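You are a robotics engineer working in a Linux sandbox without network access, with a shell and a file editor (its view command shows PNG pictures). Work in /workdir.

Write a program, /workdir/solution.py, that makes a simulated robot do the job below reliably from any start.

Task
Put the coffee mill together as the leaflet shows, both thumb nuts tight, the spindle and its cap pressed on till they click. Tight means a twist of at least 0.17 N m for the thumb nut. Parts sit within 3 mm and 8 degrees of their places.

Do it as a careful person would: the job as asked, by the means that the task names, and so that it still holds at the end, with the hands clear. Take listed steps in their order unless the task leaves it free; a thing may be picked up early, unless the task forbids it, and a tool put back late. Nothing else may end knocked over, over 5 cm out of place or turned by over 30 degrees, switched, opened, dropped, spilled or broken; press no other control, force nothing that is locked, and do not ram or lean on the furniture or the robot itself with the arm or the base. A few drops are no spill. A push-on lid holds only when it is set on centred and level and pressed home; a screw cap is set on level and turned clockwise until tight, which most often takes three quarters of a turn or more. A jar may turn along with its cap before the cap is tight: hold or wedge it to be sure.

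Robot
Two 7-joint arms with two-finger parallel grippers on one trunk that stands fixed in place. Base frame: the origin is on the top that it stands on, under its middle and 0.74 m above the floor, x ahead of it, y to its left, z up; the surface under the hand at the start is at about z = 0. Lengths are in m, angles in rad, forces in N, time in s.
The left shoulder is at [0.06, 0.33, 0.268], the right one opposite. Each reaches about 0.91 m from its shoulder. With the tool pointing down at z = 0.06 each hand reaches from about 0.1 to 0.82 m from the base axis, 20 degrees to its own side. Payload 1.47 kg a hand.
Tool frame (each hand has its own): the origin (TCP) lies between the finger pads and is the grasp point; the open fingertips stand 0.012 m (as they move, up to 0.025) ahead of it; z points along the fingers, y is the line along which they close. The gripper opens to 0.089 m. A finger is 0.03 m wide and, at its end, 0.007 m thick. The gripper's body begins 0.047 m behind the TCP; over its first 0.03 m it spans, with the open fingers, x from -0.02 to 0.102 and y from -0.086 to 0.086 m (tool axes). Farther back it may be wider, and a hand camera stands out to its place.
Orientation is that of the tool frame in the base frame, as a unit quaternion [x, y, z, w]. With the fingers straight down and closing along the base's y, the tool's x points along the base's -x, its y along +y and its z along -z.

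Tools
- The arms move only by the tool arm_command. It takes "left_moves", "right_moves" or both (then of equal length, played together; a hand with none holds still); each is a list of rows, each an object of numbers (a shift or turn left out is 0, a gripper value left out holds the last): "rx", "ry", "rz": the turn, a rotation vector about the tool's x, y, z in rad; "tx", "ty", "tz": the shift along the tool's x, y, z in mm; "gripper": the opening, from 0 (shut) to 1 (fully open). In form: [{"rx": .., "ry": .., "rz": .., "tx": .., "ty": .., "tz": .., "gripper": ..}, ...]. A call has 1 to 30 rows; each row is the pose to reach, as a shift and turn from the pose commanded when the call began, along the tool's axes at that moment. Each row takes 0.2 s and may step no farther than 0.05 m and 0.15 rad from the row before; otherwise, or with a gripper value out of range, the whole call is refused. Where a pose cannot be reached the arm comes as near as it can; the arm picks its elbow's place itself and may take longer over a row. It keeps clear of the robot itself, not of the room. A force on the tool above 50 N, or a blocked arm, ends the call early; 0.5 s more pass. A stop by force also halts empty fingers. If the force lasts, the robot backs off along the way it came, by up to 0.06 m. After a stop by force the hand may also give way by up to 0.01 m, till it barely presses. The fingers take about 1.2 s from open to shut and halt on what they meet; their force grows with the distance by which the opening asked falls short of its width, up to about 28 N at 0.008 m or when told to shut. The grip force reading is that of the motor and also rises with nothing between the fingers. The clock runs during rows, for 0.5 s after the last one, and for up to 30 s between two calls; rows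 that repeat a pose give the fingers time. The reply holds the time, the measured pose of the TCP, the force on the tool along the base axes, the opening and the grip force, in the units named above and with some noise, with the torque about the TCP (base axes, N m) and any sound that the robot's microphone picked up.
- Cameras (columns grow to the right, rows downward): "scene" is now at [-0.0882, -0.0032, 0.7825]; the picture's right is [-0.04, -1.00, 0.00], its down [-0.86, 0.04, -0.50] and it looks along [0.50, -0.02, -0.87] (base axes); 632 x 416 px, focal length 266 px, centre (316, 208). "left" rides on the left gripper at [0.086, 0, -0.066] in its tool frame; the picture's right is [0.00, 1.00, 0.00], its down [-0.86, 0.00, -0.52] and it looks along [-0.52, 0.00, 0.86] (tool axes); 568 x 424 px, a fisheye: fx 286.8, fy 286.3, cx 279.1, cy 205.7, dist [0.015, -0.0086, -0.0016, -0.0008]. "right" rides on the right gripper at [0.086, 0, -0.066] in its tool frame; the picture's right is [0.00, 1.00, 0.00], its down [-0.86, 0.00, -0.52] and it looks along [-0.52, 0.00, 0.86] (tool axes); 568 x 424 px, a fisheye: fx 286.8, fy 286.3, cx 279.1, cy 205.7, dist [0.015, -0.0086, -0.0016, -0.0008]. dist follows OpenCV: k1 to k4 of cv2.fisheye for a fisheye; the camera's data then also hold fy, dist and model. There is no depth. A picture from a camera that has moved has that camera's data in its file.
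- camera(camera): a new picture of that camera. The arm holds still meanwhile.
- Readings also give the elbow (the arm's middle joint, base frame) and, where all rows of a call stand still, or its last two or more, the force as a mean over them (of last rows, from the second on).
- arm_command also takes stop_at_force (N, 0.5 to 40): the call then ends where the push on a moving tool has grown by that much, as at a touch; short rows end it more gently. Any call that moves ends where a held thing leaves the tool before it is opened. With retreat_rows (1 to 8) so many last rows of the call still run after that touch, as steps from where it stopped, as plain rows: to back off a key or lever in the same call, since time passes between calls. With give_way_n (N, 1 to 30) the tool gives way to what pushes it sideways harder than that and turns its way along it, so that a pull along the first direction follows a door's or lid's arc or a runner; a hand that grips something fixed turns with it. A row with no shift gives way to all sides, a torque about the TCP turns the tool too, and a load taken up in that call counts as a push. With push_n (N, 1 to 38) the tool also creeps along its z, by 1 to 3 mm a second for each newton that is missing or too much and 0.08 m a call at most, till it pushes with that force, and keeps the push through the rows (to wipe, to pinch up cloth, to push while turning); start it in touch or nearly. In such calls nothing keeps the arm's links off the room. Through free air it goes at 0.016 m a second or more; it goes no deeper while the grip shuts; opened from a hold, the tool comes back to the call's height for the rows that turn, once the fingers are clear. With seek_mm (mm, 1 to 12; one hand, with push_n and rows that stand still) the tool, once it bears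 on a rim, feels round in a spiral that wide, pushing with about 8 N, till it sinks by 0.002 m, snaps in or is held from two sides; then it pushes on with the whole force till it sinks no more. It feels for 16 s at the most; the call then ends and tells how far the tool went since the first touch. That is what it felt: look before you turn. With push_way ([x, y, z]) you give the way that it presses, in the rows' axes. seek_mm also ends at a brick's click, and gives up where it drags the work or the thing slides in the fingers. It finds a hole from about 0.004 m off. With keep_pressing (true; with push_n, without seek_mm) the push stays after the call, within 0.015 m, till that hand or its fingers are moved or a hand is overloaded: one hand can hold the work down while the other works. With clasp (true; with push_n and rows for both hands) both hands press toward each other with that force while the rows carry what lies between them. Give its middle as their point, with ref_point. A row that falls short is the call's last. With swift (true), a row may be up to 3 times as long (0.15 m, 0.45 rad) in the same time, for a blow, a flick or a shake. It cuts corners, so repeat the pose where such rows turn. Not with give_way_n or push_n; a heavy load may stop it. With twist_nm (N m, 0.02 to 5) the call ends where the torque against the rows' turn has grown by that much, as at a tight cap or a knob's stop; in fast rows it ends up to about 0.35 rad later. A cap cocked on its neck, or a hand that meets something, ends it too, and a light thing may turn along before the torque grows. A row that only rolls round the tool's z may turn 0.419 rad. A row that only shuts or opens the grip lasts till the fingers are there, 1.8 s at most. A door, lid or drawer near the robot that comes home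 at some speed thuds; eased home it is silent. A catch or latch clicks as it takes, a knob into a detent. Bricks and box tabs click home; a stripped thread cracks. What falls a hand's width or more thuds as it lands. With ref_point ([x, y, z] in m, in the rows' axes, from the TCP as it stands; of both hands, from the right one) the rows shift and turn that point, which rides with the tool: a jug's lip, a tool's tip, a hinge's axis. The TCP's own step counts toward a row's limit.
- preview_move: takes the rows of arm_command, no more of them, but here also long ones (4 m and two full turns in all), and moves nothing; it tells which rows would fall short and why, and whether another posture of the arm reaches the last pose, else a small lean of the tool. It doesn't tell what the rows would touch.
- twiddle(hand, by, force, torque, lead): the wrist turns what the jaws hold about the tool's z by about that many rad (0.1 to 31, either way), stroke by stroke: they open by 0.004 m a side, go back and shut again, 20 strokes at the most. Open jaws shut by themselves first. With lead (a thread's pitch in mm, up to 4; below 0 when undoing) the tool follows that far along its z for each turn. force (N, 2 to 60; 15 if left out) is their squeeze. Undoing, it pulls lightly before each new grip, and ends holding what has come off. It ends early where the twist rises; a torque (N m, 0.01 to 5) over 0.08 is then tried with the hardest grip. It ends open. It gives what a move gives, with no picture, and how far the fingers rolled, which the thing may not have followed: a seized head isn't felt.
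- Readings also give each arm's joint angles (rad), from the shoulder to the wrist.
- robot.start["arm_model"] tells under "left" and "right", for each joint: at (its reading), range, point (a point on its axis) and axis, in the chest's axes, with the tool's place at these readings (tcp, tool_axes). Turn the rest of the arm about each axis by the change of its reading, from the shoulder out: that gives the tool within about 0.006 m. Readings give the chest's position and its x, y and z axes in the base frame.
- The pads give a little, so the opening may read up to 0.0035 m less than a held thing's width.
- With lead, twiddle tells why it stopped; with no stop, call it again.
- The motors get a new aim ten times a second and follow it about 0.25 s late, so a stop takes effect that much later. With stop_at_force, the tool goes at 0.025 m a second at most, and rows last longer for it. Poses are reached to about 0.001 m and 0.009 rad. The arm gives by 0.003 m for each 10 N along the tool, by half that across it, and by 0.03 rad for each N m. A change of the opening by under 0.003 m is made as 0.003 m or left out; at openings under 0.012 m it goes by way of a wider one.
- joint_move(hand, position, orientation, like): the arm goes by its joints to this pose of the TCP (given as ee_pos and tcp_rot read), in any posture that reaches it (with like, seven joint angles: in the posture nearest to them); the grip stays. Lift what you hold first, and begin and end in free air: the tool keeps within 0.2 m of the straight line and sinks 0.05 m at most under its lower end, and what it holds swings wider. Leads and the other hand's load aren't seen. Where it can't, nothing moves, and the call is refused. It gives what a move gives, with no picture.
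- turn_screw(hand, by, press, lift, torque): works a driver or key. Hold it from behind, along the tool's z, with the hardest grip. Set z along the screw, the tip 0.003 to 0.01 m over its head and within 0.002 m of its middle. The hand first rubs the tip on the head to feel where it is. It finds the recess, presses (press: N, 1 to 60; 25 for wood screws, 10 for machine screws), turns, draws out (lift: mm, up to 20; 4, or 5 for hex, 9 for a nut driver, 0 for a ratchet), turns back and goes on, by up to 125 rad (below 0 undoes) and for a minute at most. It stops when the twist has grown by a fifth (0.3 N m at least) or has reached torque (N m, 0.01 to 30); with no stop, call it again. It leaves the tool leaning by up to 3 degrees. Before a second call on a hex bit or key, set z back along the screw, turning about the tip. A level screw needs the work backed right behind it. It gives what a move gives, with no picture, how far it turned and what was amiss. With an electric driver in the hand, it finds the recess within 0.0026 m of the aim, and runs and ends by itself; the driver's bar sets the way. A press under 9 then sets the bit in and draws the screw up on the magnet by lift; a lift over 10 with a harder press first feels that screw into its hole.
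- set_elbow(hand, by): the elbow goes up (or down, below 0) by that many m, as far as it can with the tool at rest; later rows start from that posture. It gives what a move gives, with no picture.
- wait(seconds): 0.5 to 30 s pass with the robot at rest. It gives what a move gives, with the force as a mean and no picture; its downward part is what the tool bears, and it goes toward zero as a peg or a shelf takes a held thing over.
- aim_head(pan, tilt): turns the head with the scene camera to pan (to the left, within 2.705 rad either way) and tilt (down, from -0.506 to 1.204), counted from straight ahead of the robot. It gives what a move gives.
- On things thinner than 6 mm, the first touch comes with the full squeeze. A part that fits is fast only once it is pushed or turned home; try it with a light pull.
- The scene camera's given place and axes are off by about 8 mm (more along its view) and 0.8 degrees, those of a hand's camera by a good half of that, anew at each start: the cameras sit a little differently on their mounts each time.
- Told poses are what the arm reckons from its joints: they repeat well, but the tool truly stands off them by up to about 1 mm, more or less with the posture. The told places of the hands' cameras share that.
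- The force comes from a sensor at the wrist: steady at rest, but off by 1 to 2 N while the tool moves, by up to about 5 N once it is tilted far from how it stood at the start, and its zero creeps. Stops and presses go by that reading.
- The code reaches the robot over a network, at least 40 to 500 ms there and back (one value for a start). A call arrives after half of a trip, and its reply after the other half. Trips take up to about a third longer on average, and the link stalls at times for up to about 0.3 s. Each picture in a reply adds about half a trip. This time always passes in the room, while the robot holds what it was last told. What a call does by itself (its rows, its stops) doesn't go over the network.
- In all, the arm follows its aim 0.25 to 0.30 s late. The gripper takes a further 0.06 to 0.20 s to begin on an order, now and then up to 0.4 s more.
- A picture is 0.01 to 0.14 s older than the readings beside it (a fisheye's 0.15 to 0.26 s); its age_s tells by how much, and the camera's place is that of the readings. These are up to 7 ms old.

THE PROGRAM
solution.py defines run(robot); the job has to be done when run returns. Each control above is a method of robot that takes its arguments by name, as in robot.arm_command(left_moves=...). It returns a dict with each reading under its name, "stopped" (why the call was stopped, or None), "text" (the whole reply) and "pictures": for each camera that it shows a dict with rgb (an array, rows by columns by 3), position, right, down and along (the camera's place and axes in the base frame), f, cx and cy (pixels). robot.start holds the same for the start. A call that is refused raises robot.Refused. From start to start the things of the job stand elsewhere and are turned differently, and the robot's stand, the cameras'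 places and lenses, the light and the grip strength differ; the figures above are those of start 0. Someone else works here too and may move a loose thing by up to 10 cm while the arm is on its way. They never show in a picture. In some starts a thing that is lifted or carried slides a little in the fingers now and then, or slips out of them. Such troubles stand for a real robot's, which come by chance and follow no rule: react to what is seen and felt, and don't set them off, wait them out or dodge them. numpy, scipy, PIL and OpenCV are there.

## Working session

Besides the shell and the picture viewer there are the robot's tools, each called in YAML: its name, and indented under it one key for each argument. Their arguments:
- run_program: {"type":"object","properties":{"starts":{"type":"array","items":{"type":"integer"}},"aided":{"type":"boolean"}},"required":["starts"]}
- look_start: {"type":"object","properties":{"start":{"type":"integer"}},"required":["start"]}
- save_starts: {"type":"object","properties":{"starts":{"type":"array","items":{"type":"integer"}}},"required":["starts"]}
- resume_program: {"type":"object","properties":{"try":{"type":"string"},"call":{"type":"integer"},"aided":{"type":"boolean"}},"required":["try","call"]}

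Start 0 reads:
time_s: 0.0
left_ee_pos: [0.3668, 0.1379, 0.3564]
left_tcp_rot: [-0.001, 1.0, 0.0, 0.0]
left_ft_force: [0.0, 0.0, 0.0]
left_moment: [0.0, 0.0, 0.0]
left_opening: 0.0887
left_gripper_force: 0.2
left_joint angles: [1.066, -0.428, -0.393, 2.053, -0.161, 1.489, -2.421]
left_elbow: [0.0399, 0.408, 0.555]
right_ee_pos: [0.41, -0.2145, 0.3165]
right_tcp_rot: [0.0, 1.0, 0.0, 0.001]
right_ft_force: [0.0, 0.0, 0.0]
right_moment: [0.0, 0.0, 0.0]
right_opening: 0.0887
right_gripper_force: 0.1
right_joint angles: [1.374, -0.604, -0.798, 2.14, -0.422, 1.461, -2.419]
right_elbow: [0.0698, -0.471, 0.53]
chest position: [0.0, -0.0, 0.2682]
chest axes: [[1.0, 0.0004, 0.0], [-0.0004, 1.0, 0.0], [0.0, 0.0, 1.0]]
head pan, tilt: [-0.044, 1.047]
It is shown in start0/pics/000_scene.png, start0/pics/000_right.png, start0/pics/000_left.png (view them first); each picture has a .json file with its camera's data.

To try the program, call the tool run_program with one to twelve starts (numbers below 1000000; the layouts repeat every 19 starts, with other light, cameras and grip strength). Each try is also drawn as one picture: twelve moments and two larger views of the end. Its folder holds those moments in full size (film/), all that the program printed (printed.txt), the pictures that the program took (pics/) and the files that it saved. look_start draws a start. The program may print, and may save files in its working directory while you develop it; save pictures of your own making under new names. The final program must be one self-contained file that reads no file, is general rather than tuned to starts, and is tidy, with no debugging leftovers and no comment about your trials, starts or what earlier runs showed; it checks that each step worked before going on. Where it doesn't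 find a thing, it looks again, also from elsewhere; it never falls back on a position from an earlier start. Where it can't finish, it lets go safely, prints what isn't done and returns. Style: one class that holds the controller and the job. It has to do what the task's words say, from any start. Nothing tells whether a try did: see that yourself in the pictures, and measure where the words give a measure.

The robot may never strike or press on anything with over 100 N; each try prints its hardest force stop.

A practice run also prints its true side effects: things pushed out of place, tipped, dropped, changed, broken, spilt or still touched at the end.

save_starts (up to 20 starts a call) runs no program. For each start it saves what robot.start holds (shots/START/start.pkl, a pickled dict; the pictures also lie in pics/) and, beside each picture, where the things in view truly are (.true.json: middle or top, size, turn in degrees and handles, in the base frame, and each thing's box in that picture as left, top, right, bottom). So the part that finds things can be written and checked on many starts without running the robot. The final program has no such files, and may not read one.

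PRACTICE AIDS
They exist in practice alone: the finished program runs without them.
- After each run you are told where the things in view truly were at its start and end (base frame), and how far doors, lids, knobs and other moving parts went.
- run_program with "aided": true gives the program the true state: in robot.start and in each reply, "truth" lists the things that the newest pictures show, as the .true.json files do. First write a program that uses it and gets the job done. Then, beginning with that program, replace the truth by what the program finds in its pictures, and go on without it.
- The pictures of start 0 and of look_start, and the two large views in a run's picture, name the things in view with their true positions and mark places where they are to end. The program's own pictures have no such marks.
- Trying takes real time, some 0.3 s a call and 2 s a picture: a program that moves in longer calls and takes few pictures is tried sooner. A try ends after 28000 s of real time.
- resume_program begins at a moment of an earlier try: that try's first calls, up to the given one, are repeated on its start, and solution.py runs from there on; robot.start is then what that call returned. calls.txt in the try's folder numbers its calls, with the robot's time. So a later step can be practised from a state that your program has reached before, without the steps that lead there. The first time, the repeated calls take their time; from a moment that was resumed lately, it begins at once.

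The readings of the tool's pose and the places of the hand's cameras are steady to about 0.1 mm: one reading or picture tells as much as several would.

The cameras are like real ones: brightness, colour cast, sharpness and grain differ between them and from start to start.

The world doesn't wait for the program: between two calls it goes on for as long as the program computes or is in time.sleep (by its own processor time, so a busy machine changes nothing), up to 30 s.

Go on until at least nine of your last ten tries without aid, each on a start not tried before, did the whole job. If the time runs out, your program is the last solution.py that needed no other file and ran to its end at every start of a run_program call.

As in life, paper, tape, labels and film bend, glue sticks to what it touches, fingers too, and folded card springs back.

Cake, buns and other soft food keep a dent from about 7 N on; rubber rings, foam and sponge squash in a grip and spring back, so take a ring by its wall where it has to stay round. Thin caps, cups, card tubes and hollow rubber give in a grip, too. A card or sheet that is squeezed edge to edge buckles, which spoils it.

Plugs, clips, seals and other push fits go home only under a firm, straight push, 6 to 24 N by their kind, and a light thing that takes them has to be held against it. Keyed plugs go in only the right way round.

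```bash
cd /workdir; ls -laR . | head -50; cat start0/pics/*.json; nproc; free -g; python3 -c "import cv2, scipy, numpy; print(cv2.__version__, scipy.__version__, numpy.__version__)"; python3 --version
```

```text
.:
total 16
drwxr-xr-x  4 agent agent 4096 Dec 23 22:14 .
drwxr-xr-x 22 root  root  4096 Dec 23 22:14 ..
drwxr-xr-x  2 agent agent 4096 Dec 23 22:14 pics
drwxr-xr-x  3 agent agent 4096 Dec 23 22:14 start0

./pics:
total 8
drwxr-xr-x 2 agent agent 4096 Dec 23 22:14 .
drwxr-xr-x 4 agent agent 4096 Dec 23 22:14 ..

./start0:
total 12
drwxr-xr-x 3 agent agent 4096 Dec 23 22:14 .
drwxr-xr-x 4 agent agent 4096 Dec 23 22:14 ..
drwxr-xr-x 2 agent agent 4096 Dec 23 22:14 pics

./start0/pics:
total 1064
drwxr-xr-x 2 agent agent   4096 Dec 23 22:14 .
drwxr-xr-x 3 agent agent   4096 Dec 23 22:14 ..
-rw-r--r-- 1 agent agent    273 Jan  1  1970 000_left.json
-rw-r--r-- 1 agent agent 377358 Jan  1  1970 000_left.png
-rw-r--r-- 1 agent agent    274 Jan  1  1970 000_right.json
-rw-r--r-- 1 agent agent 318771 Jan  1  1970 000_right.png
-rw-r--r-- 1 agent agent    198 Jan  1  1970 000_scene.json
-rw-r--r-- 1 agent agent 367920 Jan  1  1970 000_scene.png
{"position": [0.2806, 0.1382, 0.4215], "right": [0.0012, 1.0, 0.0003], "down": [0.8565, -0.0012, 0.5162], "along": [0.5162, -0.0003, -0.8565], "f": 286.8, "cx": 279.1, "cy": 205.7, "fy": 286.3, "dist": [0.015, -0.0086, -0.0016, -0.0008], "model": "fisheye", "age_s": 0.217}{"position": [0.3237, -0.2152, 0.3822], "right": [0.0015, 1.0, 0.0005], "down": [0.8557, -0.0016, 0.5173], "along": [0.5173, -0.0004, -0.8557], "f": 286.8, "cx": 279.1, "cy": 205.7, "fy": 286.3, "dist": [0.015, -0.0086, -0.0016, -0.0008], "model": "fisheye", "age_s": 0.208}{"position": [-0.0882, -0.0032, 0.7825], "right": [-0.0433, -0.9991, 0.0], "down": [-0.8649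, 0.0375, -0.5005], "along": [0.5, -0.0217, -0.8657], "f": 266.2, "cx": 316.0, "cy": 208.0, "age_s": 0.036}2
               total        used        free      shared  buff/cache   available
Mem:               3           0           3           0           0           3
Swap:              0           0           0
4.12.0 1.16.1 2.3.5
Python 3.13.15
```

View /workdir/start0/pics/000_scene.png

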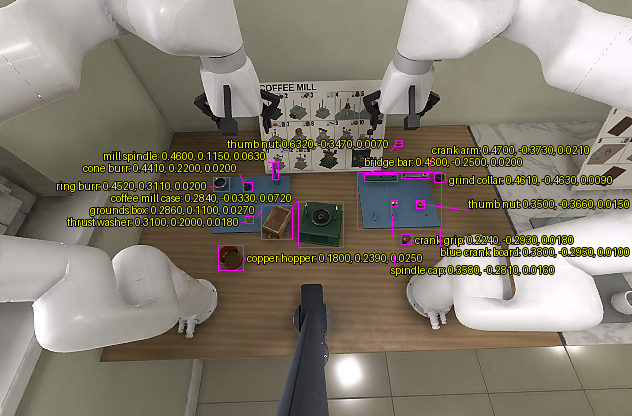

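View /workdir/start0/pics/000_right.png

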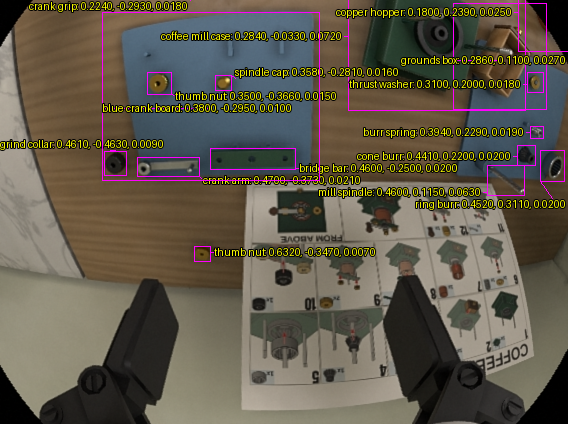

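View /workdir/start0/pics/000_left.png

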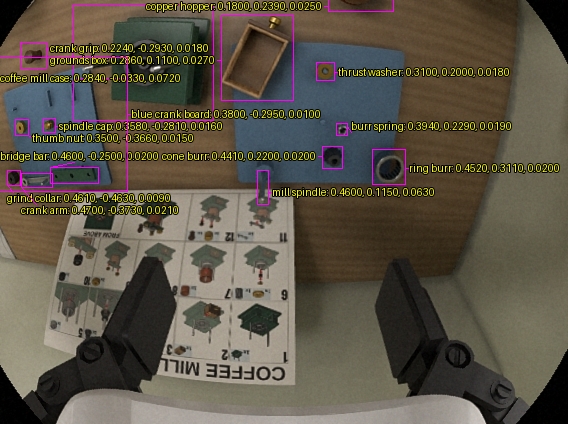

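save_starts:
  starts: [0,1,2,3,4,5,6,7,8,9,10,11,12,13,14,15,16,17,18]

```text
shots/0: start.pkl, pics/000_scene.true.json, pics/000_right.true.json, pics/000_left.true.json
shots/1: start.pkl, pics/000_scene.true.json, pics/000_right.true.json, pics/000_left.true.json
shots/2: start.pkl, pics/000_scene.true.json, pics/000_right.true.json, pics/000_left.true.json
shots/3: start.pkl, pics/000_scene.true.json, pics/000_right.true.json, pics/000_left.true.json
shots/4: start.pkl, pics/000_scene.true.json, pics/000_right.true.json, pics/000_left.true.json
shots/5: start.pkl, pics/000_scene.true.json, pics/000_right.true.json, pics/000_left.true.json
shots/6: start.pkl, pics/000_scene.true.json, pics/000_right.true.json, pics/000_left.true.json
shots/7: start.pkl, pics/000_scene.true.json, pics/000_right.true.json, pics/000_left.true.json
shots/8: start.pkl, pics/000_scene.true.json, pics/000_right.true.json, pics/000_left.true.json
shots/9: start.pkl, pics/000_scene.true.json, pics/000_right.true.json, pics/000_left.true.json
shots/10: start.pkl, pics/000_scene.true.json, pics/000_right.true.json, pics/000_left.true.json
shots/11: start.pkl, pics/000_scene.true.json, pics/000_right.true.json, pics/000_left.true.json
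shots/12: start.pkl, pics/000_scene.true.json, pics/000_right.true.json, pics/000_left.true.json
shots/13: start.pkl, pics/000_scene.true.json, pics/000_right.true.json, pics/000_left.true.json
shots/14: start.pkl, pics/000_scene.true.json, pics/000_right.true.json, pics/000_left.true.json
shots/15: start.pkl, pics/000_scene.true.json, pics/000_right.true.json, pics/000_left.true.json
shots/16: start.pkl, pics/000_scene.true.json, pics/000_right.true.json, pics/000_left.true.json
shots/17: start.pkl, pics/000_scene.true.json, pics/000_right.true.json, pics/000_left.true.json
shots/18: start.pkl, pics/000_scene.true.json, pics/000_right.true.json, pics/000_left.true.json
```

```bash
cd /workdir; ls -R shots/0; cat shots/0/pics/000_scene.true.json; echo; python3 -c "
import pickle
d=pickle.load(open('shots/0/start.pkl','rb'))
for k,v in d.items():
    if k=='pictures':
        for c,p in v.items(): print(c,{a:(b if a!='rgb' else b.shape) for a,b in p.items()})
    else: print(k,':',v)
"
```

```text
shots/0:
pics
start.pkl

shots/0/pics:
000_left.json
000_left.png
000_left.true.json
000_right.json
000_right.png
000_right.true.json
000_scene.json
000_scene.png
000_scene.true.json
{"time_s": 0.0, "things": [{"name": "coffee mill case", "centre": [0.284, -0.033, 0.072], "size": [0.13, 0.13, 0.143], "yaw": -100.0, "tilt": 0, "foot_top_z": [0.0, 0.143], "box": [298, 201, 343, 247]}, {"name": "grounds box", "centre": [0.286, 0.11, 0.027], "size": [0.058, 0.109, 0.038], "yaw": -116.0, "tilt": 0, "foot_top_z": [0.008, 0.046], "box": [261, 205, 292, 239]}, {"name": "cone burr", "centre": [0.441, 0.22, 0.02], "size": [0.03, 0.029, 0.024], "yaw": 150.0, "tilt": 0, "foot_top_z": [0.008, 0.032], "box": [243, 182, 252, 191]}, {"name": "ring burr", "centre": [0.452, 0.311, 0.02], "size":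 [0.048, 0.048, 0.024], "yaw": 108.0, "tilt": 0, "foot_top_z": [0.008, 0.032], "box": [213, 177, 229, 191]}, {"name": "burr spring", "centre": [0.394, 0.229, 0.019], "size": [0.015, 0.014, 0.022], "yaw": -29.0, "tilt": 0, "foot_top_z": [0.008, 0.03]}, {"name": "thrust washer", "centre": [0.31, 0.2, 0.018], "size": [0.024, 0.023, 0.004], "yaw": -90.0, "tilt": 0, "foot_top_z": [0.016, 0.02], "box": [245, 216, 253, 223]}, {"name": "copper hopper", "centre": [0.18, 0.239, 0.025], "size": [0.06, 0.06, 0.05], "yaw": -135.0, "tilt": 0, "foot_top_z": [0.0, 0.05], "box": [218, 245, 243, 270]}, {"name": "bridge bar", "centre": [0.46, -0.25, 0.02], "size": [0.112, 0.024, 0.007], "yaw": -90.0, "tilt": 0, "foot_top_z": [0.016, 0.023], "box": [364, 174, 397, 181]}, {"name": "grind collar", "centre": [0.461, -0.463, 0.009], "size": [0.03, 0.029, 0.018], "yaw": 127.0, "tilt": 0, "foot_top_z": [0.0, 0.018], "box": [434, 173, 445, 182]}, {"name": "crank arm", "centre": [0.47, -0.373, 0.021], "size": [0.093, 0.019, 0.025], "yaw": 89.0, "tilt": 0, "foot_top_z": [0.008, 0.033], "box": [401, 172, 428, 178]}, {"name": "crank grip", "centre": [0.224, -0.293, 0.018], "size": [0.025, 0.025, 0.035], "yaw": 90.0, "tilt": 0, "foot_top_z": [0.0, 0.035], "box": [401, 234, 411, 244]}, {"name": "mill spindle", "centre": [0.46, 0.115, 0.063], "size": [0.008, 0.008, 0.11], "yaw": -90.0, "tilt": 0, "foot_top_z": [0.008, 0.118], "box": [272, 162, 278, 179]}, {"name": "thumb nut", "centre": [0.632, -0.347, 0.007], "size": [0.025, 0.024, 0.014], "yaw": 39.0, "tilt": 0, "foot_top_z": [0.0, 0.014], "box": [395, 140, 402, 146]}, {"name": "thumb nut", "centre": [0.35, -0.366, 0.015], "size": [0.025, 0.024, 0.014], "yaw": 177.0, "tilt": 0, "foot_top_z": [0.008, 0.022], "box": [416, 200, 424, 208]}, {"name": "spindle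 cap", "centre": [0.358, -0.281, 0.016], "size": [0.017, 0.017, 0.017], "yaw": -89.0, "tilt": 0, "foot_top_z": [0.008, 0.025], "box": [391, 200, 397, 206]}, {"name": "blue crank board", "centre": [0.38, -0.295, 0.01], "size": [0.25, 0.22, 0.02], "yaw": -90.0, "tilt": 0, "foot_top_z": [0.0, 0.02], "box": [357, 172, 441, 229]}]}
stopped : None
text : time_s: 0.0
left_ee_pos: [0.3668, 0.1379, 0.3564]
left_tcp_rot: [-0.001, 1.0, 0.0, 0.0]
left_ft_force: [0.0, 0.0, 0.0]
left_moment: [0.0, 0.0, 0.0]
left_opening: 0.0887
left_gripper_force: 0.2
left_joint angles: [1.066, -0.428, -0.393, 2.053, -0.161, 1.489, -2.421]
left_elbow: [0.0399, 0.408, 0.555]
right_ee_pos: [0.41, -0.2145, 0.3165]
right_tcp_rot: [0.0, 1.0, 0.0, 0.001]
right_ft_force: [0.0, 0.0, 0.0]
right_moment: [0.0, 0.0, 0.0]
right_opening: 0.0887
right_gripper_force: 0.1
right_joint angles: [1.374, -0.604, -0.798, 2.14, -0.422, 1.461, -2.419]
right_elbow: [0.0698, -0.471, 0.53]
chest position: [0.0, -0.0, 0.2682]
chest axes: [[1.0, 0.0004, 0.0], [-0.0004, 1.0, 0.0], [0.0, 0.0, 1.0]]
head pan, tilt: [-0.044, 1.047]
time_s : 0.0
left_ee_pos : [0.3668, 0.1379, 0.3564]
left_tcp_rot : [-0.001, 1.0, 0.0, 0.0]
left_ft_force : [0.0, 0.0, 0.0]
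left_moment : [0.0, 0.0, 0.0]
left_opening : 0.0887
left_gripper_force : 0.2
left_joint angles : [1.066, -0.428, -0.393, 2.053, -0.161, 1.489, -2.421]
left_elbow : [0.0399, 0.408, 0.555]
right_ee_pos : [0.41, -0.2145, 0.3165]
right_tcp_rot : [0.0, 1.0, 0.0, 0.001]
right_ft_force : [0.0, 0.0, 0.0]
right_moment : [0.0, 0.0, 0.0]
right_opening : 0.0887
right_gripper_force : 0.1
right_joint angles : [1.374, -0.604, -0.798, 2.14, -0.422, 1.461, -2.419]
right_elbow : [0.0698, -0.471, 0.53]
chest position : [0.0, -0.0, 0.2682]
chest axes : [[1.0, 0.0004, 0.0], [-0.0004, 1.0, 0.0], [0.0, 0.0, 1.0]]
head pan, tilt : [-0.044, 1.047]
scene {'position': array([-0.0882, -0.0032,  0.7825]), 'right': array([-0.0433, -0.9991,  0.    ]), 'down': array([-0.8649,  0.0375, -0.5005]), 'along': array([ 0.5   , -0.0217, -0.8657]), 'f': 266.2, 'cx': 316.0, 'cy': 208.0, 'age_s': 0.036, 'rgb': (416, 632, 3)}
right {'position': array([ 0.3237, -0.2152,  0.3822]), 'right': array([1.5e-03, 1.0e+00, 5.0e-04]), 'down': array([ 0.8557, -0.0016,  0.5173]), 'along': array([ 5.173e-01, -4.000e-04, -8.557e-01]), 'f': 286.8, 'cx': 279.1, 'cy': 205.7, 'fy': 286.3, 'dist': array([ 0.015 , -0.0086, -0.0016, -0.0008]), 'model': 'fisheye', 'age_s': 0.208, 'rgb': (424, 568, 3)}
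left {'position': array([0.2806, 0.1382, 0.4215]), 'right': array([1.2e-03, 1.0e+00, 3.0e-04]), 'down': array([ 0.8565, -0.0012,  0.5162]), 'along': array([ 5.162e-01, -3.000e-04, -8.565e-01]), 'f': 286.8, 'cx': 279.1, 'cy': 205.7, 'fy': 286.3, 'dist': array([ 0.015 , -0.0086, -0.0016, -0.0008]), 'model': 'fisheye', 'age_s': 0.217, 'rgb': (424, 568, 3)}
arm_model : {'left': {'at': [1.06622, -0.4283, -0.39183, 2.05216, -0.16005, 1.48946, -2.42112], 'range': [[-3.05433, 3.05433], [-2.02458, 2.05949], [-3.05433, 3.05433], [-0.05236, 3.15905], [-3.05433, 3.05433], [-1.65806, 3.10669], [-3.05433, 3.05433]], 'point': [[0.06, 0.33, 0.0], [0.06, 0.33, 0.0], [0.0012, 0.4365, 0.2666], [0.0401, 0.4076, 0.2867], [0.3096, 0.1877, 0.3352], [0.3096, 0.1877, 0.3352], [0.3668, 0.1376, 0.2382]], 'axis': [[0.0, 0.0, -1.0], [0.8754, 0.4835, 0.0], [0.2008, -0.3635, -0.9097], [0.6411, 0.7509, -0.1586], [-0.7495, 0.657, 0.0811], [0.6592, 0.752, 0.0002], [-0.0002, -0.0001, 1.0]], 'slides': [False, False, False, False, False, False, False], 'tcp': [0.3668, 0.1377, 0.0884], 'tool_axes': [[-1.0, -0.0007, -0.0002], [-0.0007, 1.0, 0.0001], [0.0002, 0.0001, -1.0]]}, 'right': {'at': [1.37445, -0.60476, -0.79849, 2.1389, -0.42289, 1.46102, -2.4199], 'range': [[-3.05433, 3.05433], [-2.02458, 2.05949], [-3.05433, 3.05433], [-0.05236, 3.15905], [-3.05433, 3.05433], [-1.65806, 3.10669], [-3.05433, 3.05433]], 'point': [[0.06, -0.33, 0.0], [0.06, -0.33, 0.0], [0.0275, -0.4934, 0.2411], [0.0702, -0.4712, 0.2619], [0.3526, -0.265, 0.2951], [0.3526, -0.265, 0.2951], [0.4098, -0.2147, 0.1982]], 'axis': [[0.0, 0.0, 1.0], [-0.9808, 0.1952, 0.0], [-0.111, -0.5576, 0.8227], [-0.5694, 0.7141, 0.4072], [0.7463, 0.6568, -0.1082], [-0.6607, 0.7506, -0.0008], [0.0015, 0.0003, -1.0]], 'slides': [False, False, False, False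, False, False, False], 'tcp': [0.41, -0.2147, 0.0484], 'tool_axes': [[-1.0, -0.0001, -0.0015], [-0.0001, 1.0, 0.0003], [0.0015, 0.0003, -1.0]]}}
```

```bash
cd /workdir; mkdir -p v; python3 -c "
from PIL import Image
import pickle, numpy as np
d=pickle.load(open('shots/0/start.pkl','rb'))
for c in ['scene','left','right']:
    im=Image.fromarray(d['pictures'][c]['rgb'])
    if c!='scene': im=im.rotate(180)
    else: im=im.crop((180,60,480,290))
    s=3 if c!='scene' else 5
    im.resize((im.width*s,im.height*s),Image.LANCZOS).save(f'v/s0_{c}.png')
"
```

```text
(no output)
```

View /workdir/v/s0_scene.png

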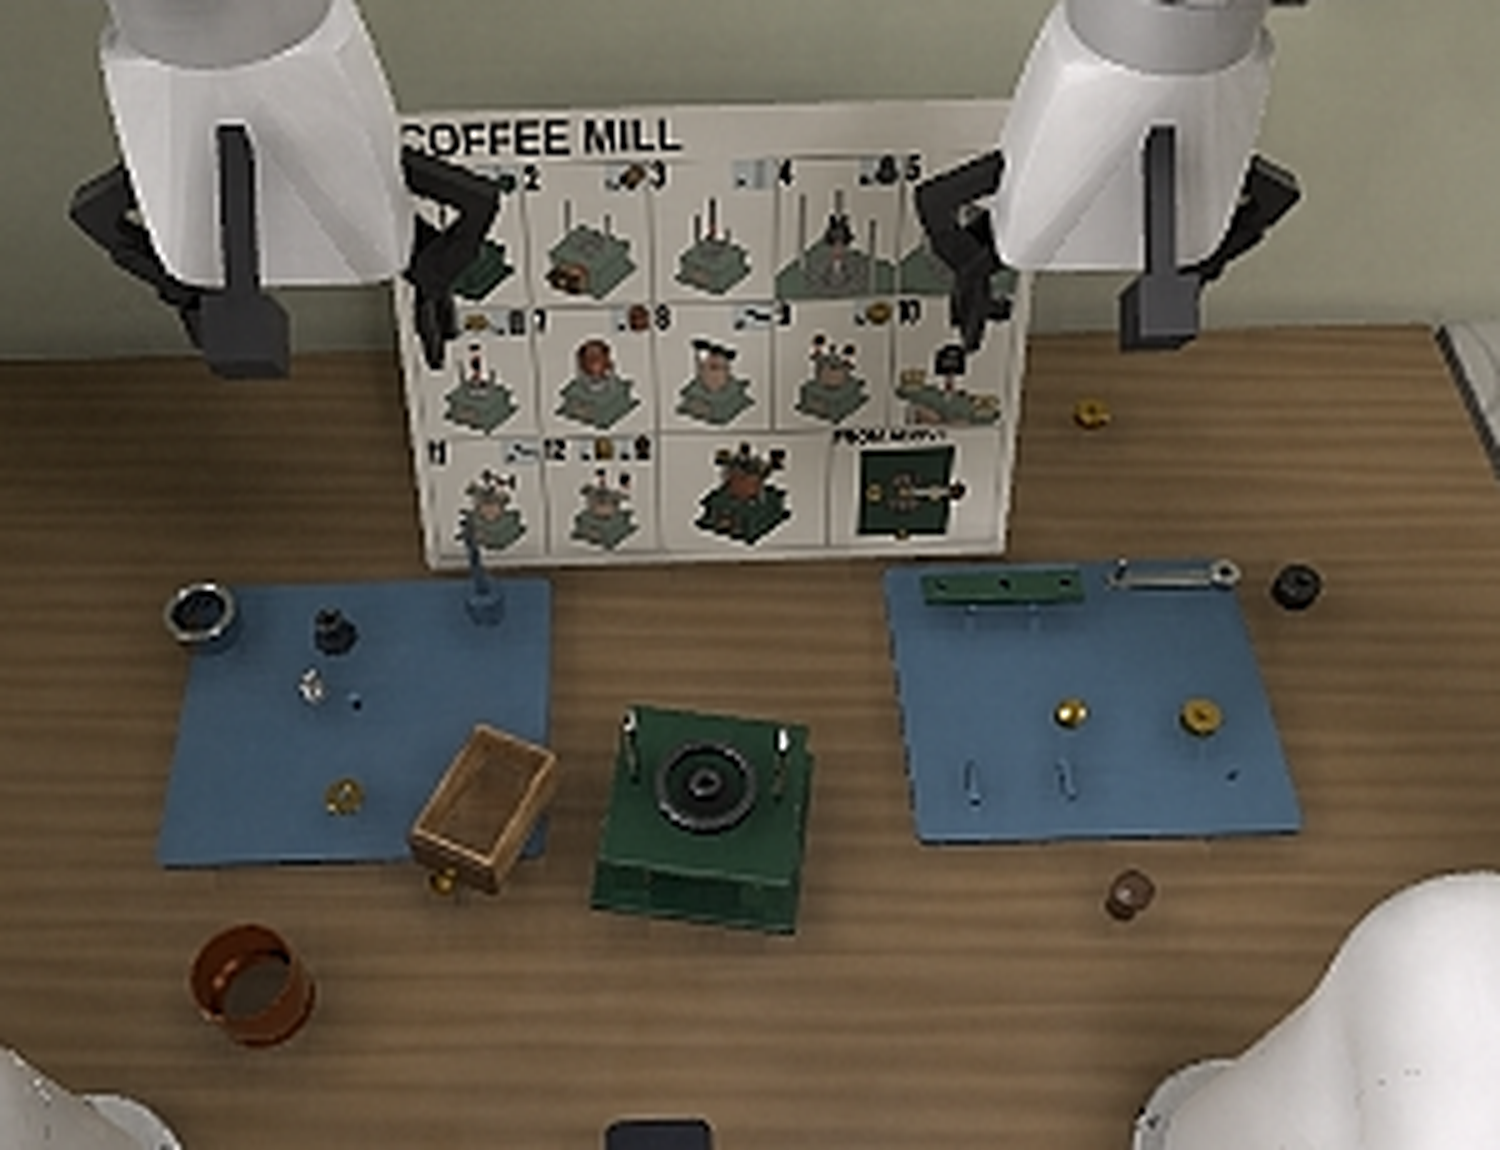

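View /workdir/v/s0_right.png

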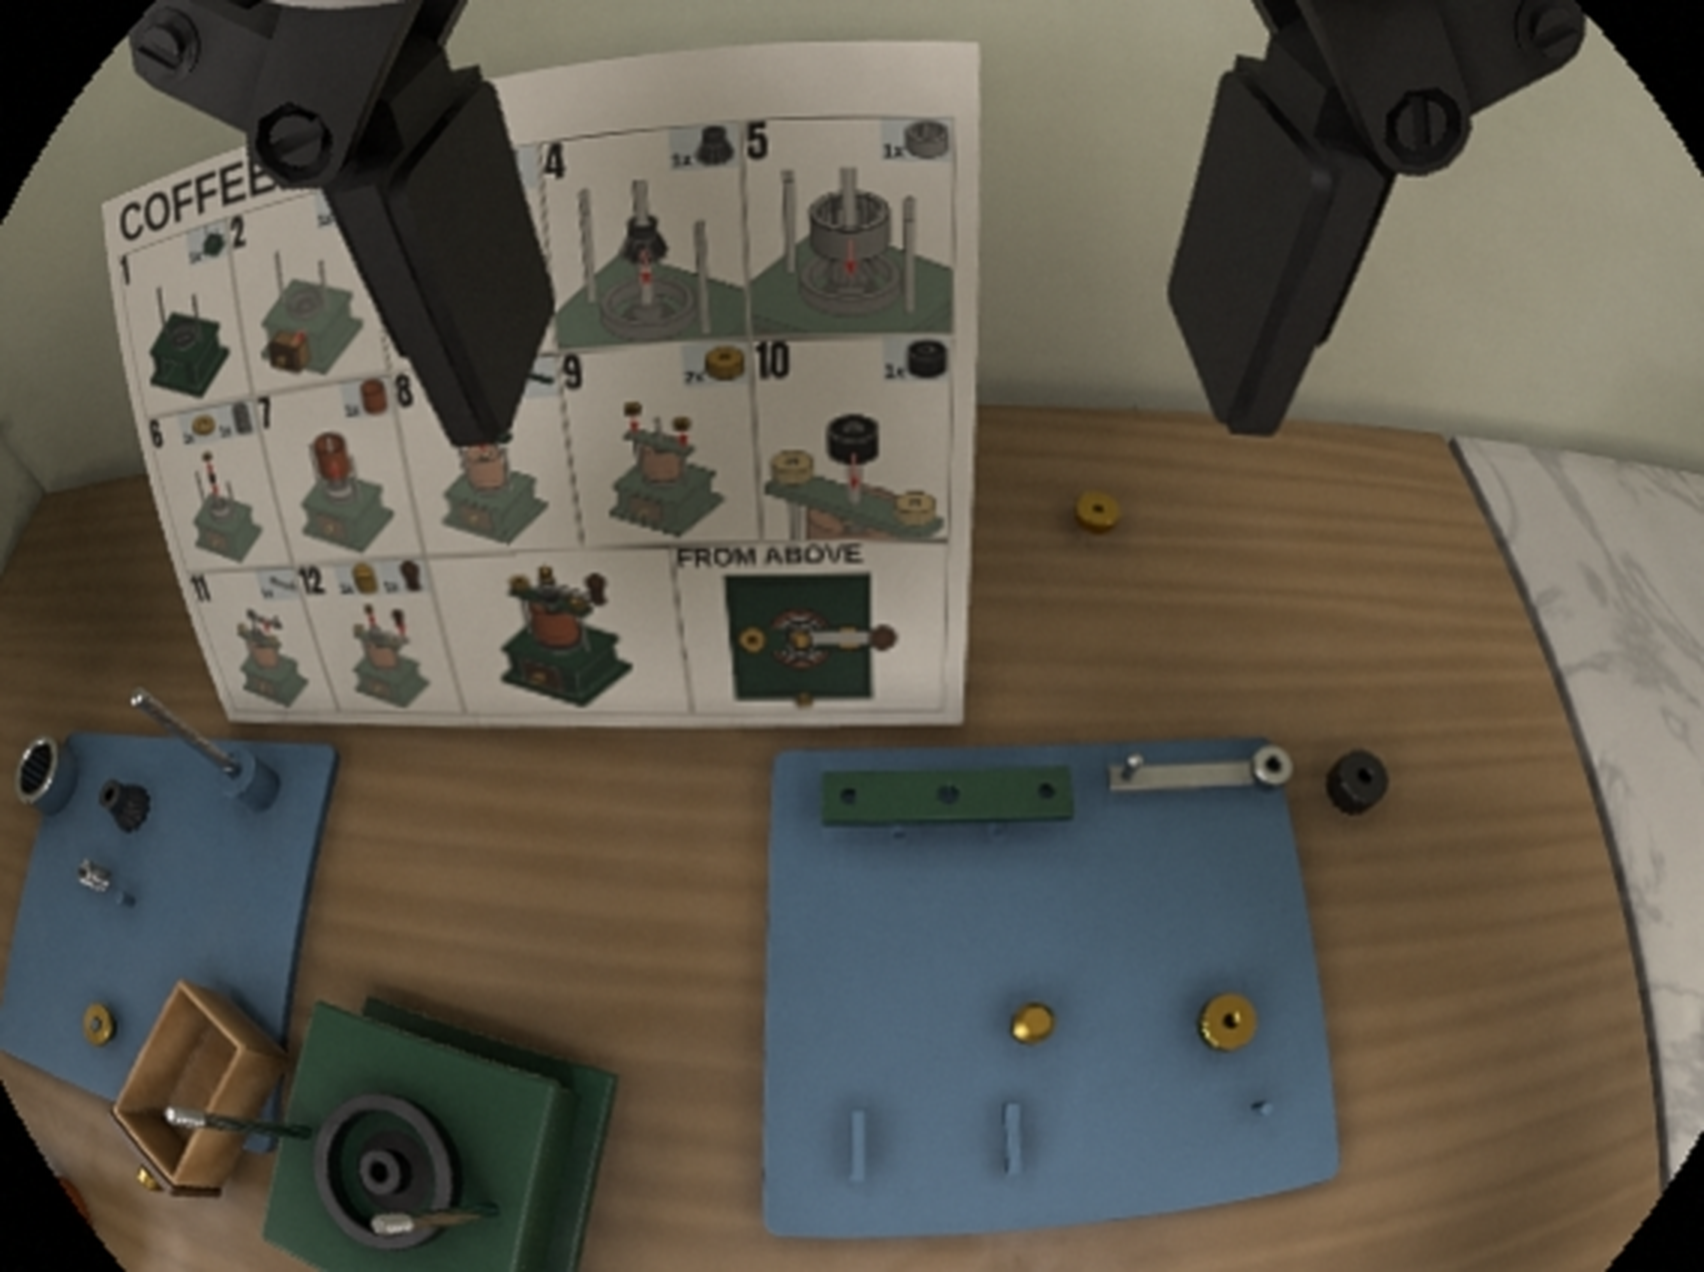

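```bash
cd /workdir; cat > tl.py <<'E'
import json,glob,collections
T={}
for s in range(19):
    th={}
    for c in ['scene','left','right']:
        for t in json.load(open(f'shots/{s}/pics/000_{c}.true.json'))['things']:
            th[(t['name'],tuple(t['centre']))]=t
    T[s]=list(th.values())
by=collections.defaultdict(list)
for s in T:
    for t in T[s]: by[t['name']].append((s,t))
for n in by:
    print('==',n, by[n][0][1]['size'])
    print('  '+' | '.join(f"{s}:{t['centre'][0]:.3f},{t['centre'][1]:.3f},z{t['foot_top_z'][0]*1000:.0f},y{t['yaw']:.0f}"+(f",T{t['tilt']}" if t['tilt'] else '') for s,t in by[n]))
    print('  keys',set(k for s,t in by[n] for k in t), set(tuple(t['size']) for s,t in by[n]))
E
python3 tl.py
python3 -c "
from PIL import Image
import pickle, numpy as np
ims=[]
for s in range(19):
    d=pickle.load(open(f'shots/{s}/start.pkl','rb'))
    im=Image.fromarray(d['pictures']['scene']['rgb']).crop((150,50,490,300)).resize((680,500),Image.LANCZOS)
    ims.append(im)
    print(s,d['left_ee_pos'],d['right_ee_pos'],d['chest position'],d['head pan, tilt'],d['pictures']['scene']['position'],d['pictures']['scene']['f'],d['pictures']['left']['f'])
for k in range(0,19,9):
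    M=Image.new('RGB',(680*3,500*3))
    for i,im in enumerate(ims[k:k+9]): M.paste(im,(i%3*680,i//3*500))
    M.save(f'v/m{k}.png')
"
```

```text
== coffee mill case [0.13, 0.13, 0.143]
  0:0.284,-0.033,z0,y-100 | 1:0.266,0.098,z0,y-90 | 2:0.295,-0.052,z0,y-69 | 3:0.340,0.014,z0,y88 | 4:0.257,-0.063,z0,y177 | 5:0.343,-0.089,z0,y-174 | 6:0.283,0.023,z0,y-83 | 7:0.322,0.065,z0,y-68 | 8:0.185,0.068,z0,y115 | 9:0.254,0.117,z0,y-108 | 10:0.342,0.095,z0,y0 | 11:0.261,-0.125,z0,y92 | 12:0.220,0.100,z0,y-90 | 13:0.316,-0.064,z0,y6 | 14:0.294,-0.012,z0,y162 | 15:0.178,0.004,z0,y-159 | 16:0.242,-0.001,z0,y-173 | 17:0.344,0.034,z0,y-85 | 18:0.310,0.032,z0,y176
  keys {'size', 'foot_top_z', 'yaw', 'box', 'tilt', 'centre', 'name'} {(0.13, 0.13, 0.143)}
== grounds box [0.058, 0.109, 0.038]
  0:0.286,0.110,z8,y-116 | 1:0.300,0.280,z8,y103 | 2:0.132,0.072,z0,y21 | 3:0.556,0.381,z0,y-58 | 4:0.259,0.122,z8,y58 | 5:0.245,0.085,z-3,y-87,T11 | 6:0.228,0.184,z-2,y-104,T5 | 7:0.247,0.417,z0,y76,T7 | 8:0.029,0.186,z0,y-147 | 9:0.436,0.394,z-2,y76,T6 | 10:0.227,0.263,z0,y26,T6 | 11:0.295,0.024,z8,y-138 | 12:0.243,0.226,z8,y-73 | 13:0.289,0.109,z8,y122 | 14:0.214,0.343,z0,y177,T10 | 15:0.507,0.287,z0,y27 | 16:0.224,0.442,z0,y77 | 17:0.387,0.161,z0,y-84,T12 | 18:0.160,0.165,z0,y-76
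  keys {'size', 'foot_top_z', 'yaw', 'box', 'tilt', 'centre', 'name'} {(0.058, 0.109, 0.038)}
== cone burr [0.03, 0.029, 0.024]
  0:0.441,0.220,z8,y150 | 1:0.541,0.342,z0,y-91 | 2:0.544,0.219,z0,y83 | 3:0.402,0.112,z0,y95,T26 | 4:0.377,0.144,z8,y95 | 5:0.430,0.104,z8,y19 | 6:0.212,0.262,z0,y163 | 7:0.437,0.398,z8,y22 | 8:0.463,0.384,z0,y-121 | 9:0.177,0.478,z0,y179,T28 | 10:0.394,0.191,z0,y177 | 11:0.068,0.097,z0,y-74 | 12:0.272,0.417,z8,y88 | 13:0.441,0.102,z8,y-91 | 14:0.421,0.414,z0,y116 | 15:0.304,0.051,z0,y65 | 16:0.386,0.281,z8,y-147 | 17:0.312,0.373,z8,y102 | 18:0.438,0.374,z8,y47
  keys {'size', 'foot_top_z', 'yaw', 'box', 'tilt', 'centre', 'name'} {(0.03, 0.029, 0.024)}
== ring burr [0.048, 0.048, 0.024]
  0:0.452,0.311,z8,y108 | 1:0.285,0.483,z8,y-110 | 2:0.474,0.382,z0,y140 | 3:0.184,0.129,z0,y-95 | 4:0.495,0.219,z0,y-179 | 5:0.526,0.328,z0,y107 | 6:0.437,0.477,z0,y177 | 7:0.546,0.309,z0,y-80 | 8:0.274,0.396,z8,y134 | 9:0.349,0.531,z0,y7 | 10:0.568,0.431,z0,y-66 | 11:0.502,0.215,z0,y-113 | 12:0.375,0.527,z0,y91 | 13:0.437,0.231,z8,y73 | 14:0.213,0.119,z0,y-67,T15 | 15:0.191,0.453,z0,y70 | 16:0.417,0.349,z8,y-14 | 17:0.459,0.425,z-4,y-133,T19 | 18:0.582,0.324,z0,y132
  keys {'size', 'foot_top_z', 'yaw', 'box', 'tilt', 'centre', 'name'} {(0.048, 0.048, 0.024)}
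== burr spring [0.015, 0.014, 0.022]
  0:0.394,0.229,z8,y-29 | 1:0.296,0.390,z8,y-77 | 2:0.357,0.185,z8,y-180 | 3:0.364,0.217,z8,y134 | 4:0.294,0.209,z8,y-96 | 5:0.379,0.126,z8,y-54 | 6:0.363,0.292,z8,y-169 | 7:0.353,0.323,z8,y0 | 8:0.317,0.291,z8,y59 | 9:0.262,0.321,z8,y-157 | 10:0.376,0.381,z8,y135 | 11:0.335,0.150,z8,y-90 | 12:0.247,0.300,z8,y138 | 13:0.389,0.189,z8,y-166 | 14:0.339,0.226,z8,y-95 | 15:0.273,0.221,z8,y-24 | 16:0.304,0.216,z8,y134 | 17:0.356,0.280,z8,y-64 | 18:0.348,0.318,z8,y-19
  keys {'size', 'foot_top_z', 'yaw', 'box', 'tilt', 'centre', 'name'} {(0.015, 0.014, 0.022)}
== thrust washer [0.024, 0.023, 0.004]
  0:0.310,0.200,z16,y-90 | 1:0.222,0.374,z16,y-77 | 2:0.310,0.200,z16,y-90 | 3:0.310,0.250,z16,y-90 | 4:0.260,0.200,z16,y-90 | 5:0.293,0.142,z16,y-90 | 6:0.310,0.300,z16,y-90 | 7:0.289,0.343,z16,y-96 | 8:0.210,0.300,z16,y-90 | 9:0.210,0.350,z16,y-90 | 10:0.294,0.360,z16,y-90 | 11:0.260,0.150,z16,y-90 | 12:0.210,0.350,z16,y-90 | 13:0.282,0.204,z16,y-84 | 14:0.264,0.233,z16,y-95 | 15:0.210,0.250,z16,y-90 | 16:0.260,0.250,z16,y-90 | 17:0.310,0.300,z16,y-90 | 18:0.310,0.300,z16,y-90
  keys {'size', 'foot_top_z', 'yaw', 'box', 'tilt', 'centre', 'name'} {(0.024, 0.023, 0.004)}
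== copper hopper [0.06, 0.06, 0.05]
  0:0.180,0.239,z0,y-135 | 1:0.163,0.503,z0,y118,T9 | 2:0.458,0.023,z0,y-103 | 3:0.199,0.271,z0,y43 | 4:0.278,0.385,z0,y134 | 5:0.288,0.278,z-2,y109,T12 | 6:0.189,0.456,z0,y170 | 7:0.367,0.443,z8,y75 | 8:0.176,0.416,z-2,y105,T11 | 9:0.065,0.217,z0,y127 | 10:0.364,0.462,z8,y70 | 11:0.231,0.273,z0,y123,T11 | 12:-0.003,0.219,z0,y115 | 13:0.479,0.316,z0,y4,T9 | 14:0.328,0.423,z0,y-101 | 15:0.154,0.140,z-1,y100,T11 | 16:0.078,0.160,z0,y4 | 17:0.184,0.190,z0,y-83 | 18:0.552,0.467,z0,y47
  keys {'size', 'foot_top_z', 'yaw', 'box', 'tilt', 'centre', 'name'} {(0.06, 0.06, 0.05)}
== bridge bar [0.112, 0.024, 0.007]
  0:0.460,-0.250,z16,y-90 | 1:0.410,-0.100,z16,y-90 | 2:0.460,-0.250,z16,y-90 | 3:0.460,-0.200,z16,y-90 | 4:0.410,-0.250,z16,y-90 | 5:0.460,-0.300,z16,y-90 | 6:0.460,-0.150,z16,y-90 | 7:0.460,-0.150,z16,y-90 | 8:0.360,-0.150,z16,y-90 | 9:0.360,-0.100,z16,y-90 | 10:0.448,-0.114,z16,y-91 | 11:0.410,-0.300,z16,y-90 | 12:0.360,-0.100,z16,y-90 | 13:0.460,-0.250,z16,y-90 | 14:0.460,-0.200,z16,y-90 | 15:0.360,-0.200,z16,y-90 | 16:0.410,-0.200,z16,y-90 | 17:0.460,-0.150,z16,y-90 | 18:0.451,-0.143,z16,y-89
  keys {'size', 'foot_top_z', 'yaw', 'box', 'tilt', 'centre', 'name'} {(0.112, 0.024, 0.007)}
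== grind collar [0.03, 0.029, 0.018]
  0:0.461,-0.463,z0,y127 | 1:0.093,-0.075,z0,y-59 | 2:0.533,-0.463,z0,y-119 | 3:0.388,-0.451,z0,y-147 | 4:0.303,-0.404,z8,y6 | 5:0.663,-0.422,z0,y-175 | 6:0.189,-0.100,z0,y91 | 7:0.322,-0.250,z8,y-168 | 8:0.265,-0.062,z-3,y-41,T25 | 9:0.244,-0.068,z8,y-15 | 10:0.419,-0.292,z0,y1,T26 | 11:0.508,-0.384,z0,y100 | 12:0.190,-0.001,z0,y64 | 13:0.301,-0.488,z0,y37 | 14:0.475,-0.419,z0,y107 | 15:0.366,-0.111,z-1,y-94,T23 | 16:0.492,-0.250,z0,y-40 | 17:0.218,-0.106,z0,y44 | 18:0.176,-0.343,z0,y147
  keys {'size', 'foot_top_z', 'yaw', 'box', 'tilt', 'centre', 'name'} {(0.03, 0.029, 0.018)}
== crank arm [0.093, 0.019, 0.025]
  0:0.470,-0.373,z8,y89 | 1:0.195,-0.038,z0,y-179,T7 | 2:0.322,-0.297,z8,y86,T7 | 3:0.361,-0.164,z8,y-121 | 4:0.292,-0.172,z8,y-164 | 5:0.410,-0.235,z8,y97 | 6:0.242,-0.213,z0,y112 | 7:0.508,-0.319,z-1,y-63,T11 | 8:0.139,-0.163,z0,y82 | 9:0.116,-0.031,z0,y58 | 10:0.246,-0.062,z0,y-139,T9 | 11:0.423,-0.159,z0,y-88 | 12:0.206,-0.249,z8,y167 | 13:0.210,-0.343,z0,y136 | 14:0.540,-0.372,z0,y-58 | 15:0.149,-0.139,z-1,y41,T8 | 16:0.249,-0.245,z8,y1 | 17:0.462,-0.029,z0,y61,T6 | 18:0.333,-0.140,z8,y-93
  keys {'size', 'foot_top_z', 'yaw', 'box', 'tilt', 'centre', 'name'} {(0.093, 0.019, 0.025)}
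== crank grip [0.025, 0.025, 0.035]
  0:0.224,-0.293,z0,y90 | 1:0.171,-0.263,z0,y172,T180 | 2:0.481,-0.490,z0,y50 | 3:0.186,-0.109,z0,y-114 | 4:0.184,-0.199,z0,y-170 | 5:0.183,-0.395,z0,y-80 | 6:0.330,-0.085,z8,y20 | 7:0.196,-0.072,z0,y60 | 8:0.238,-0.392,z0,y127 | 9:0.196,-0.002,z0,y-137 | 10:0.559,-0.188,z0,y-12 | 11:0.370,-0.158,z0,y38 | 12:0.235,-0.337,z0,y52 | 13:0.285,-0.207,z8,y-162 | 14:0.442,-0.050,z0,y19 | 15:0.357,-0.066,z0,y160 | 16:0.296,-0.343,z8,y20 | 17:0.260,-0.061,z-5,y-36,T82 | 18:0.138,-0.224,z0,y137
  keys {'size', 'foot_top_z', 'yaw', 'box', 'tilt', 'centre', 'name'} {(0.025, 0.025, 0.035)}
== mill spindle [0.008, 0.008, 0.11]
  0:0.460,0.115,z8,y-90 | 1:0.387,0.323,z8,y-77 | 2:0.460,0.115,z8,y-90 | 3:0.460,0.165,z8,y-90 | 4:0.410,0.115,z8,y-90 | 5:0.443,0.056,z8,y-90 | 6:0.460,0.215,z8,y-90 | 7:0.429,0.243,z8,y-96 | 8:0.360,0.215,z8,y-90 | 9:0.360,0.265,z8,y-90 | 10:0.444,0.274,z8,y-90 | 11:0.410,0.065,z8,y-90 | 12:0.360,0.265,z8,y-90 | 13:0.440,0.135,z8,y-84 | 14:0.406,0.134,z8,y-95 | 15:0.360,0.165,z8,y-90 | 16:0.410,0.165,z8,y-90 | 17:0.460,0.215,z8,y-90 | 18:0.460,0.215,z8,y-90
  keys {'size', 'foot_top_z', 'yaw', 'box', 'tilt', 'centre', 'name'} {(0.008, 0.008, 0.11)}
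== thumb nut [0.025, 0.024, 0.014]
  0:0.632,-0.347,z0,y39 | 0:0.350,-0.366,z8,y177 | 1:0.276,-0.193,z8,y-32 | 1:0.480,-0.200,z0,y-158 | 2:0.343,-0.483,z0,y-110 | 2:0.445,-0.338,z8,y95 | 3:0.365,-0.362,z8,y101 | 3:0.204,-0.232,z0,y-86 | 4:0.509,-0.358,z0,y149 | 4:0.260,-0.340,z8,y22 | 5:0.197,-0.208,z0,y-129 | 5:0.588,-0.371,z0,y70 | 6:0.481,-0.327,z-7,y-154,T51 | 6:0.406,0.108,z0,y-5 | 7:0.469,-0.062,z-7,y142,T43 | 7:0.334,-0.395,z0,y142 | 8:0.254,-0.301,z8,y-139 | 8:0.206,-0.151,z8,y32 | 9:0.261,-0.267,z8,y174 | 9:0.502,-0.241,z0,y68 | 10:0.474,0.034,z0,y161 | 10:0.605,-0.198,z0,y5 | 11:0.163,-0.213,z0,y-88 | 11:0.380,-0.419,z8,y-117 | 12:0.106,-0.217,z0,y145 | 12:0.449,-0.182,z0,y158 | 13:0.612,-0.357,z0,y11 | 13:0.111,-0.186,z0,y122 | 14:0.136,-0.145,z0,y87 | 14:0.135,-0.253,z0,y86 | 15:0.425,-0.316,z0,y116 | 15:0.240,-0.417,z0,y149 | 16:0.301,-0.195,z8,y-119 | 16:0.402,-0.067,z0,y-2 | 17:0.229,-0.369,z0,y-64 | 17:0.152,-0.086,z0,y50 | 18:0.406,-0.357,z0,y91 | 18:0.549,-0.358,z0,y144
  keys {'size', 'foot_top_z', 'yaw', 'box', 'tilt', 'centre', 'name'} {(0.025, 0.024, 0.014)}
== spindle cap [0.017, 0.017, 0.017]
  0:0.358,-0.281,z8,y-89 | 1:0.345,-0.173,z8,y-80 | 2:0.390,-0.295,z8,y-90 | 3:0.358,-0.253,z8,y29 | 4:0.323,-0.263,z8,y61 | 5:0.336,-0.348,z8,y-132 | 6:0.376,-0.157,z8,y103 | 7:0.350,-0.205,z8,y-170 | 8:0.247,-0.197,z8,y-113 | 9:0.231,-0.175,z8,y-70 | 10:0.347,-0.193,z8,y-81 | 11:0.325,-0.384,z8,y-105 | 12:0.247,-0.193,z8,y161 | 13:0.402,-0.345,z8,y4 | 14:0.346,-0.249,z8,y-113 | 15:0.245,-0.217,z8,y-90 | 16:0.308,-0.284,z8,y-163 | 17:0.398,-0.240,z8,y11 | 18:0.374,-0.150,z8,y84
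  keys {'size', 'foot_top_z', 'yaw', 'box', 'tilt', 'centre', 'name'} {(0.017, 0.017, 0.017)}
== blue crank board [0.25, 0.22, 0.02]
  0:0.380,-0.295,z0,y-90 | 2:0.380,-0.295,z0,y-90 | 3:0.380,-0.245,z0,y-90 | 6:0.380,-0.195,z0,y-90 | 13:0.380,-0.295,z0,y-90 | 14:0.380,-0.245,z0,y-90 | 18:0.372,-0.189,z0,y-89
  keys {'size', 'foot_top_z', 'yaw', 'box', 'tilt', 'centre', 'name'} {(0.25, 0.22, 0.02)}
== coffee mill leaflet [0.42, 0.193, 0.265]
  1:0.558,0.067,z0,y-89 | 5:0.610,-0.093,z0,y-89 | 7:0.607,0.053,z0,y-91 | 8:0.516,0.032,z0,y-89 | 9:0.511,0.082,z0,y-92 | 12:0.514,0.089,z0,y-89 | 16:0.554,0.021,z0,y-89
  keys {'size', 'foot_top_z', 'yaw', 'box', 'tilt', 'centre', 'name'} {(0.42, 0.193, 0.265)}
== blue burr board [0.25, 0.22, 0.034]
  4:0.330,0.195,z0,y-90 | 10:0.364,0.354,z0,y-90 | 11:0.330,0.145,z0,y-90 | 15:0.280,0.245,z0,y-90 | 17:0.380,0.295,z0,y-90
  keys {'size', 'foot_top_z', 'yaw', 'box', 'tilt', 'centre', 'name'} {(0.25, 0.22, 0.034)}
0 [0.3668, 0.1379, 0.3564] [0.41, -0.2145, 0.3165] [0.0, -0.0, 0.2682] [-0.044, 1.047] [-0.0882 -0.0032  0.7825] 266.2 286.8
1 [0.3621, 0.529, 0.345] [0.4627, 0.0163, 0.2652] [0.0001, -0.0001, 0.268] [0.393, 1.114] [-0.0983  0.0255  0.7779] 325.6 286.8
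2 [0.3843, 0.0761, 0.2933] [0.4604, -0.3644, 0.2821] [0.0001, -0.0, 0.2681] [-0.143, 1.098] [-0.0927 -0.0098  0.7788] 254.1 286.8
3 [0.3693, 0.1295, 0.3134] [0.4262, -0.1815, 0.2886] [-0.0001, 0.0001, 0.268] [-0.044, 1.052] [-0.0886 -0.0032  0.782 ] 280.4 286.8
4 [0.3759, 0.1077, 0.3231] [0.3478, -0.1801, 0.3384] [0.0001, -0.0003, 0.2678] [-0.037, 1.044] [-0.088  -0.0026  0.7827] 269.6 286.8
5 [0.3656, 0.1419, 0.3439] [0.4384, -0.1477, 0.2923] [0.0001, 0.0002, 0.2682] [-0.127, 1.009] [-0.0859 -0.0096  0.7853] 244.8 286.8
6 [0.3988, 0.3056, 0.3545] [0.3789, -0.1001, 0.3048] [-0.0, 0.0001, 0.2679] [0.195, 1.059] [-0.0903  0.0138  0.7816] 308.4 286.8
7 [0.3816, 0.2616, 0.3439] [0.3861, -0.0635, 0.3141] [-0.0001, -0.0001, 0.268] [0.113, 1.044] [-0.0883  0.0081  0.7827] 325.7 286.8
8 [0.426, 0.3997, 0.2724] [0.4626, 0.0052, 0.3111] [-0.0001, -0.0001, 0.268] [0.157, 1.159] [-0.0977  0.0099  0.7749] 278.9 286.8
9 [0.3886, 0.5092, 0.2811] [0.3899, 0.0365, 0.2944] [0.0001, -0.0, 0.268] [0.271, 1.1] [-0.0947  0.018   0.7788] 311.1 286.8
10 [0.4065, 0.5088, 0.2696] [0.4626, -0.0145, 0.3549] [-0.0001, -0.0, 0.268] [0.258, 1.009] [-0.0877  0.0191  0.7853] 239.7 286.8
11 [0.4267, 0.1799, 0.3029] [0.3397, -0.1957, 0.369] [-0.0, -0.0001, 0.2681] [-0.202, 1.176] [-0.0995 -0.0125  0.7739] 324.6 286.8
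12 [0.3977, 0.4995, 0.3625] [0.4624, 0.0235, 0.2751] [0.0001, -0.0001, 0.2681] [0.229, 1.157] [-0.0983  0.0143  0.7751] 265.5 286.8
13 [0.3639, 0.1452, 0.3488] [0.3925, -0.2461, 0.3077] [-0.0002, -0.0001, 0.268] [-0.152, 1.049] [-0.0891 -0.0109  0.7823] 313.6 286.8
14 [0.37, 0.1284, 0.3427] [0.407, -0.2204, 0.3295] [0.0, -0.0001, 0.2681] [-0.031, 1.052] [-0.0885 -0.0024  0.7822] 272.9 286.8
15 [0.4262, 0.2914, 0.2673] [0.3818, -0.087, 0.3525] [0.0, 0.0, 0.2679] [-0.002, 1.1] [-9.210e-02 -2.000e-04  7.789e-01] 290.4 286.8
16 [0.3648, 0.1424, 0.3593] [0.3573, -0.1605, 0.3645] [-0.0001, -0.0001, 0.2679] [0.056, 1.134] [-0.0936  0.0038  0.7734] 256.8 286.8
17 [0.411, 0.2135, 0.2704] [0.3811, -0.0901, 0.3621] [0.0, 0.0, 0.268] [0.058, 1.08] [-0.0908  0.0041  0.7801] 312.6 286.8
18 [0.3853, 0.257, 0.3379] [0.3846, -0.0724, 0.2887] [0.0003, -0.0001, 0.268] [0.054, 1.072] [-0.0901  0.0037  0.7807] 284.3 286.8
```

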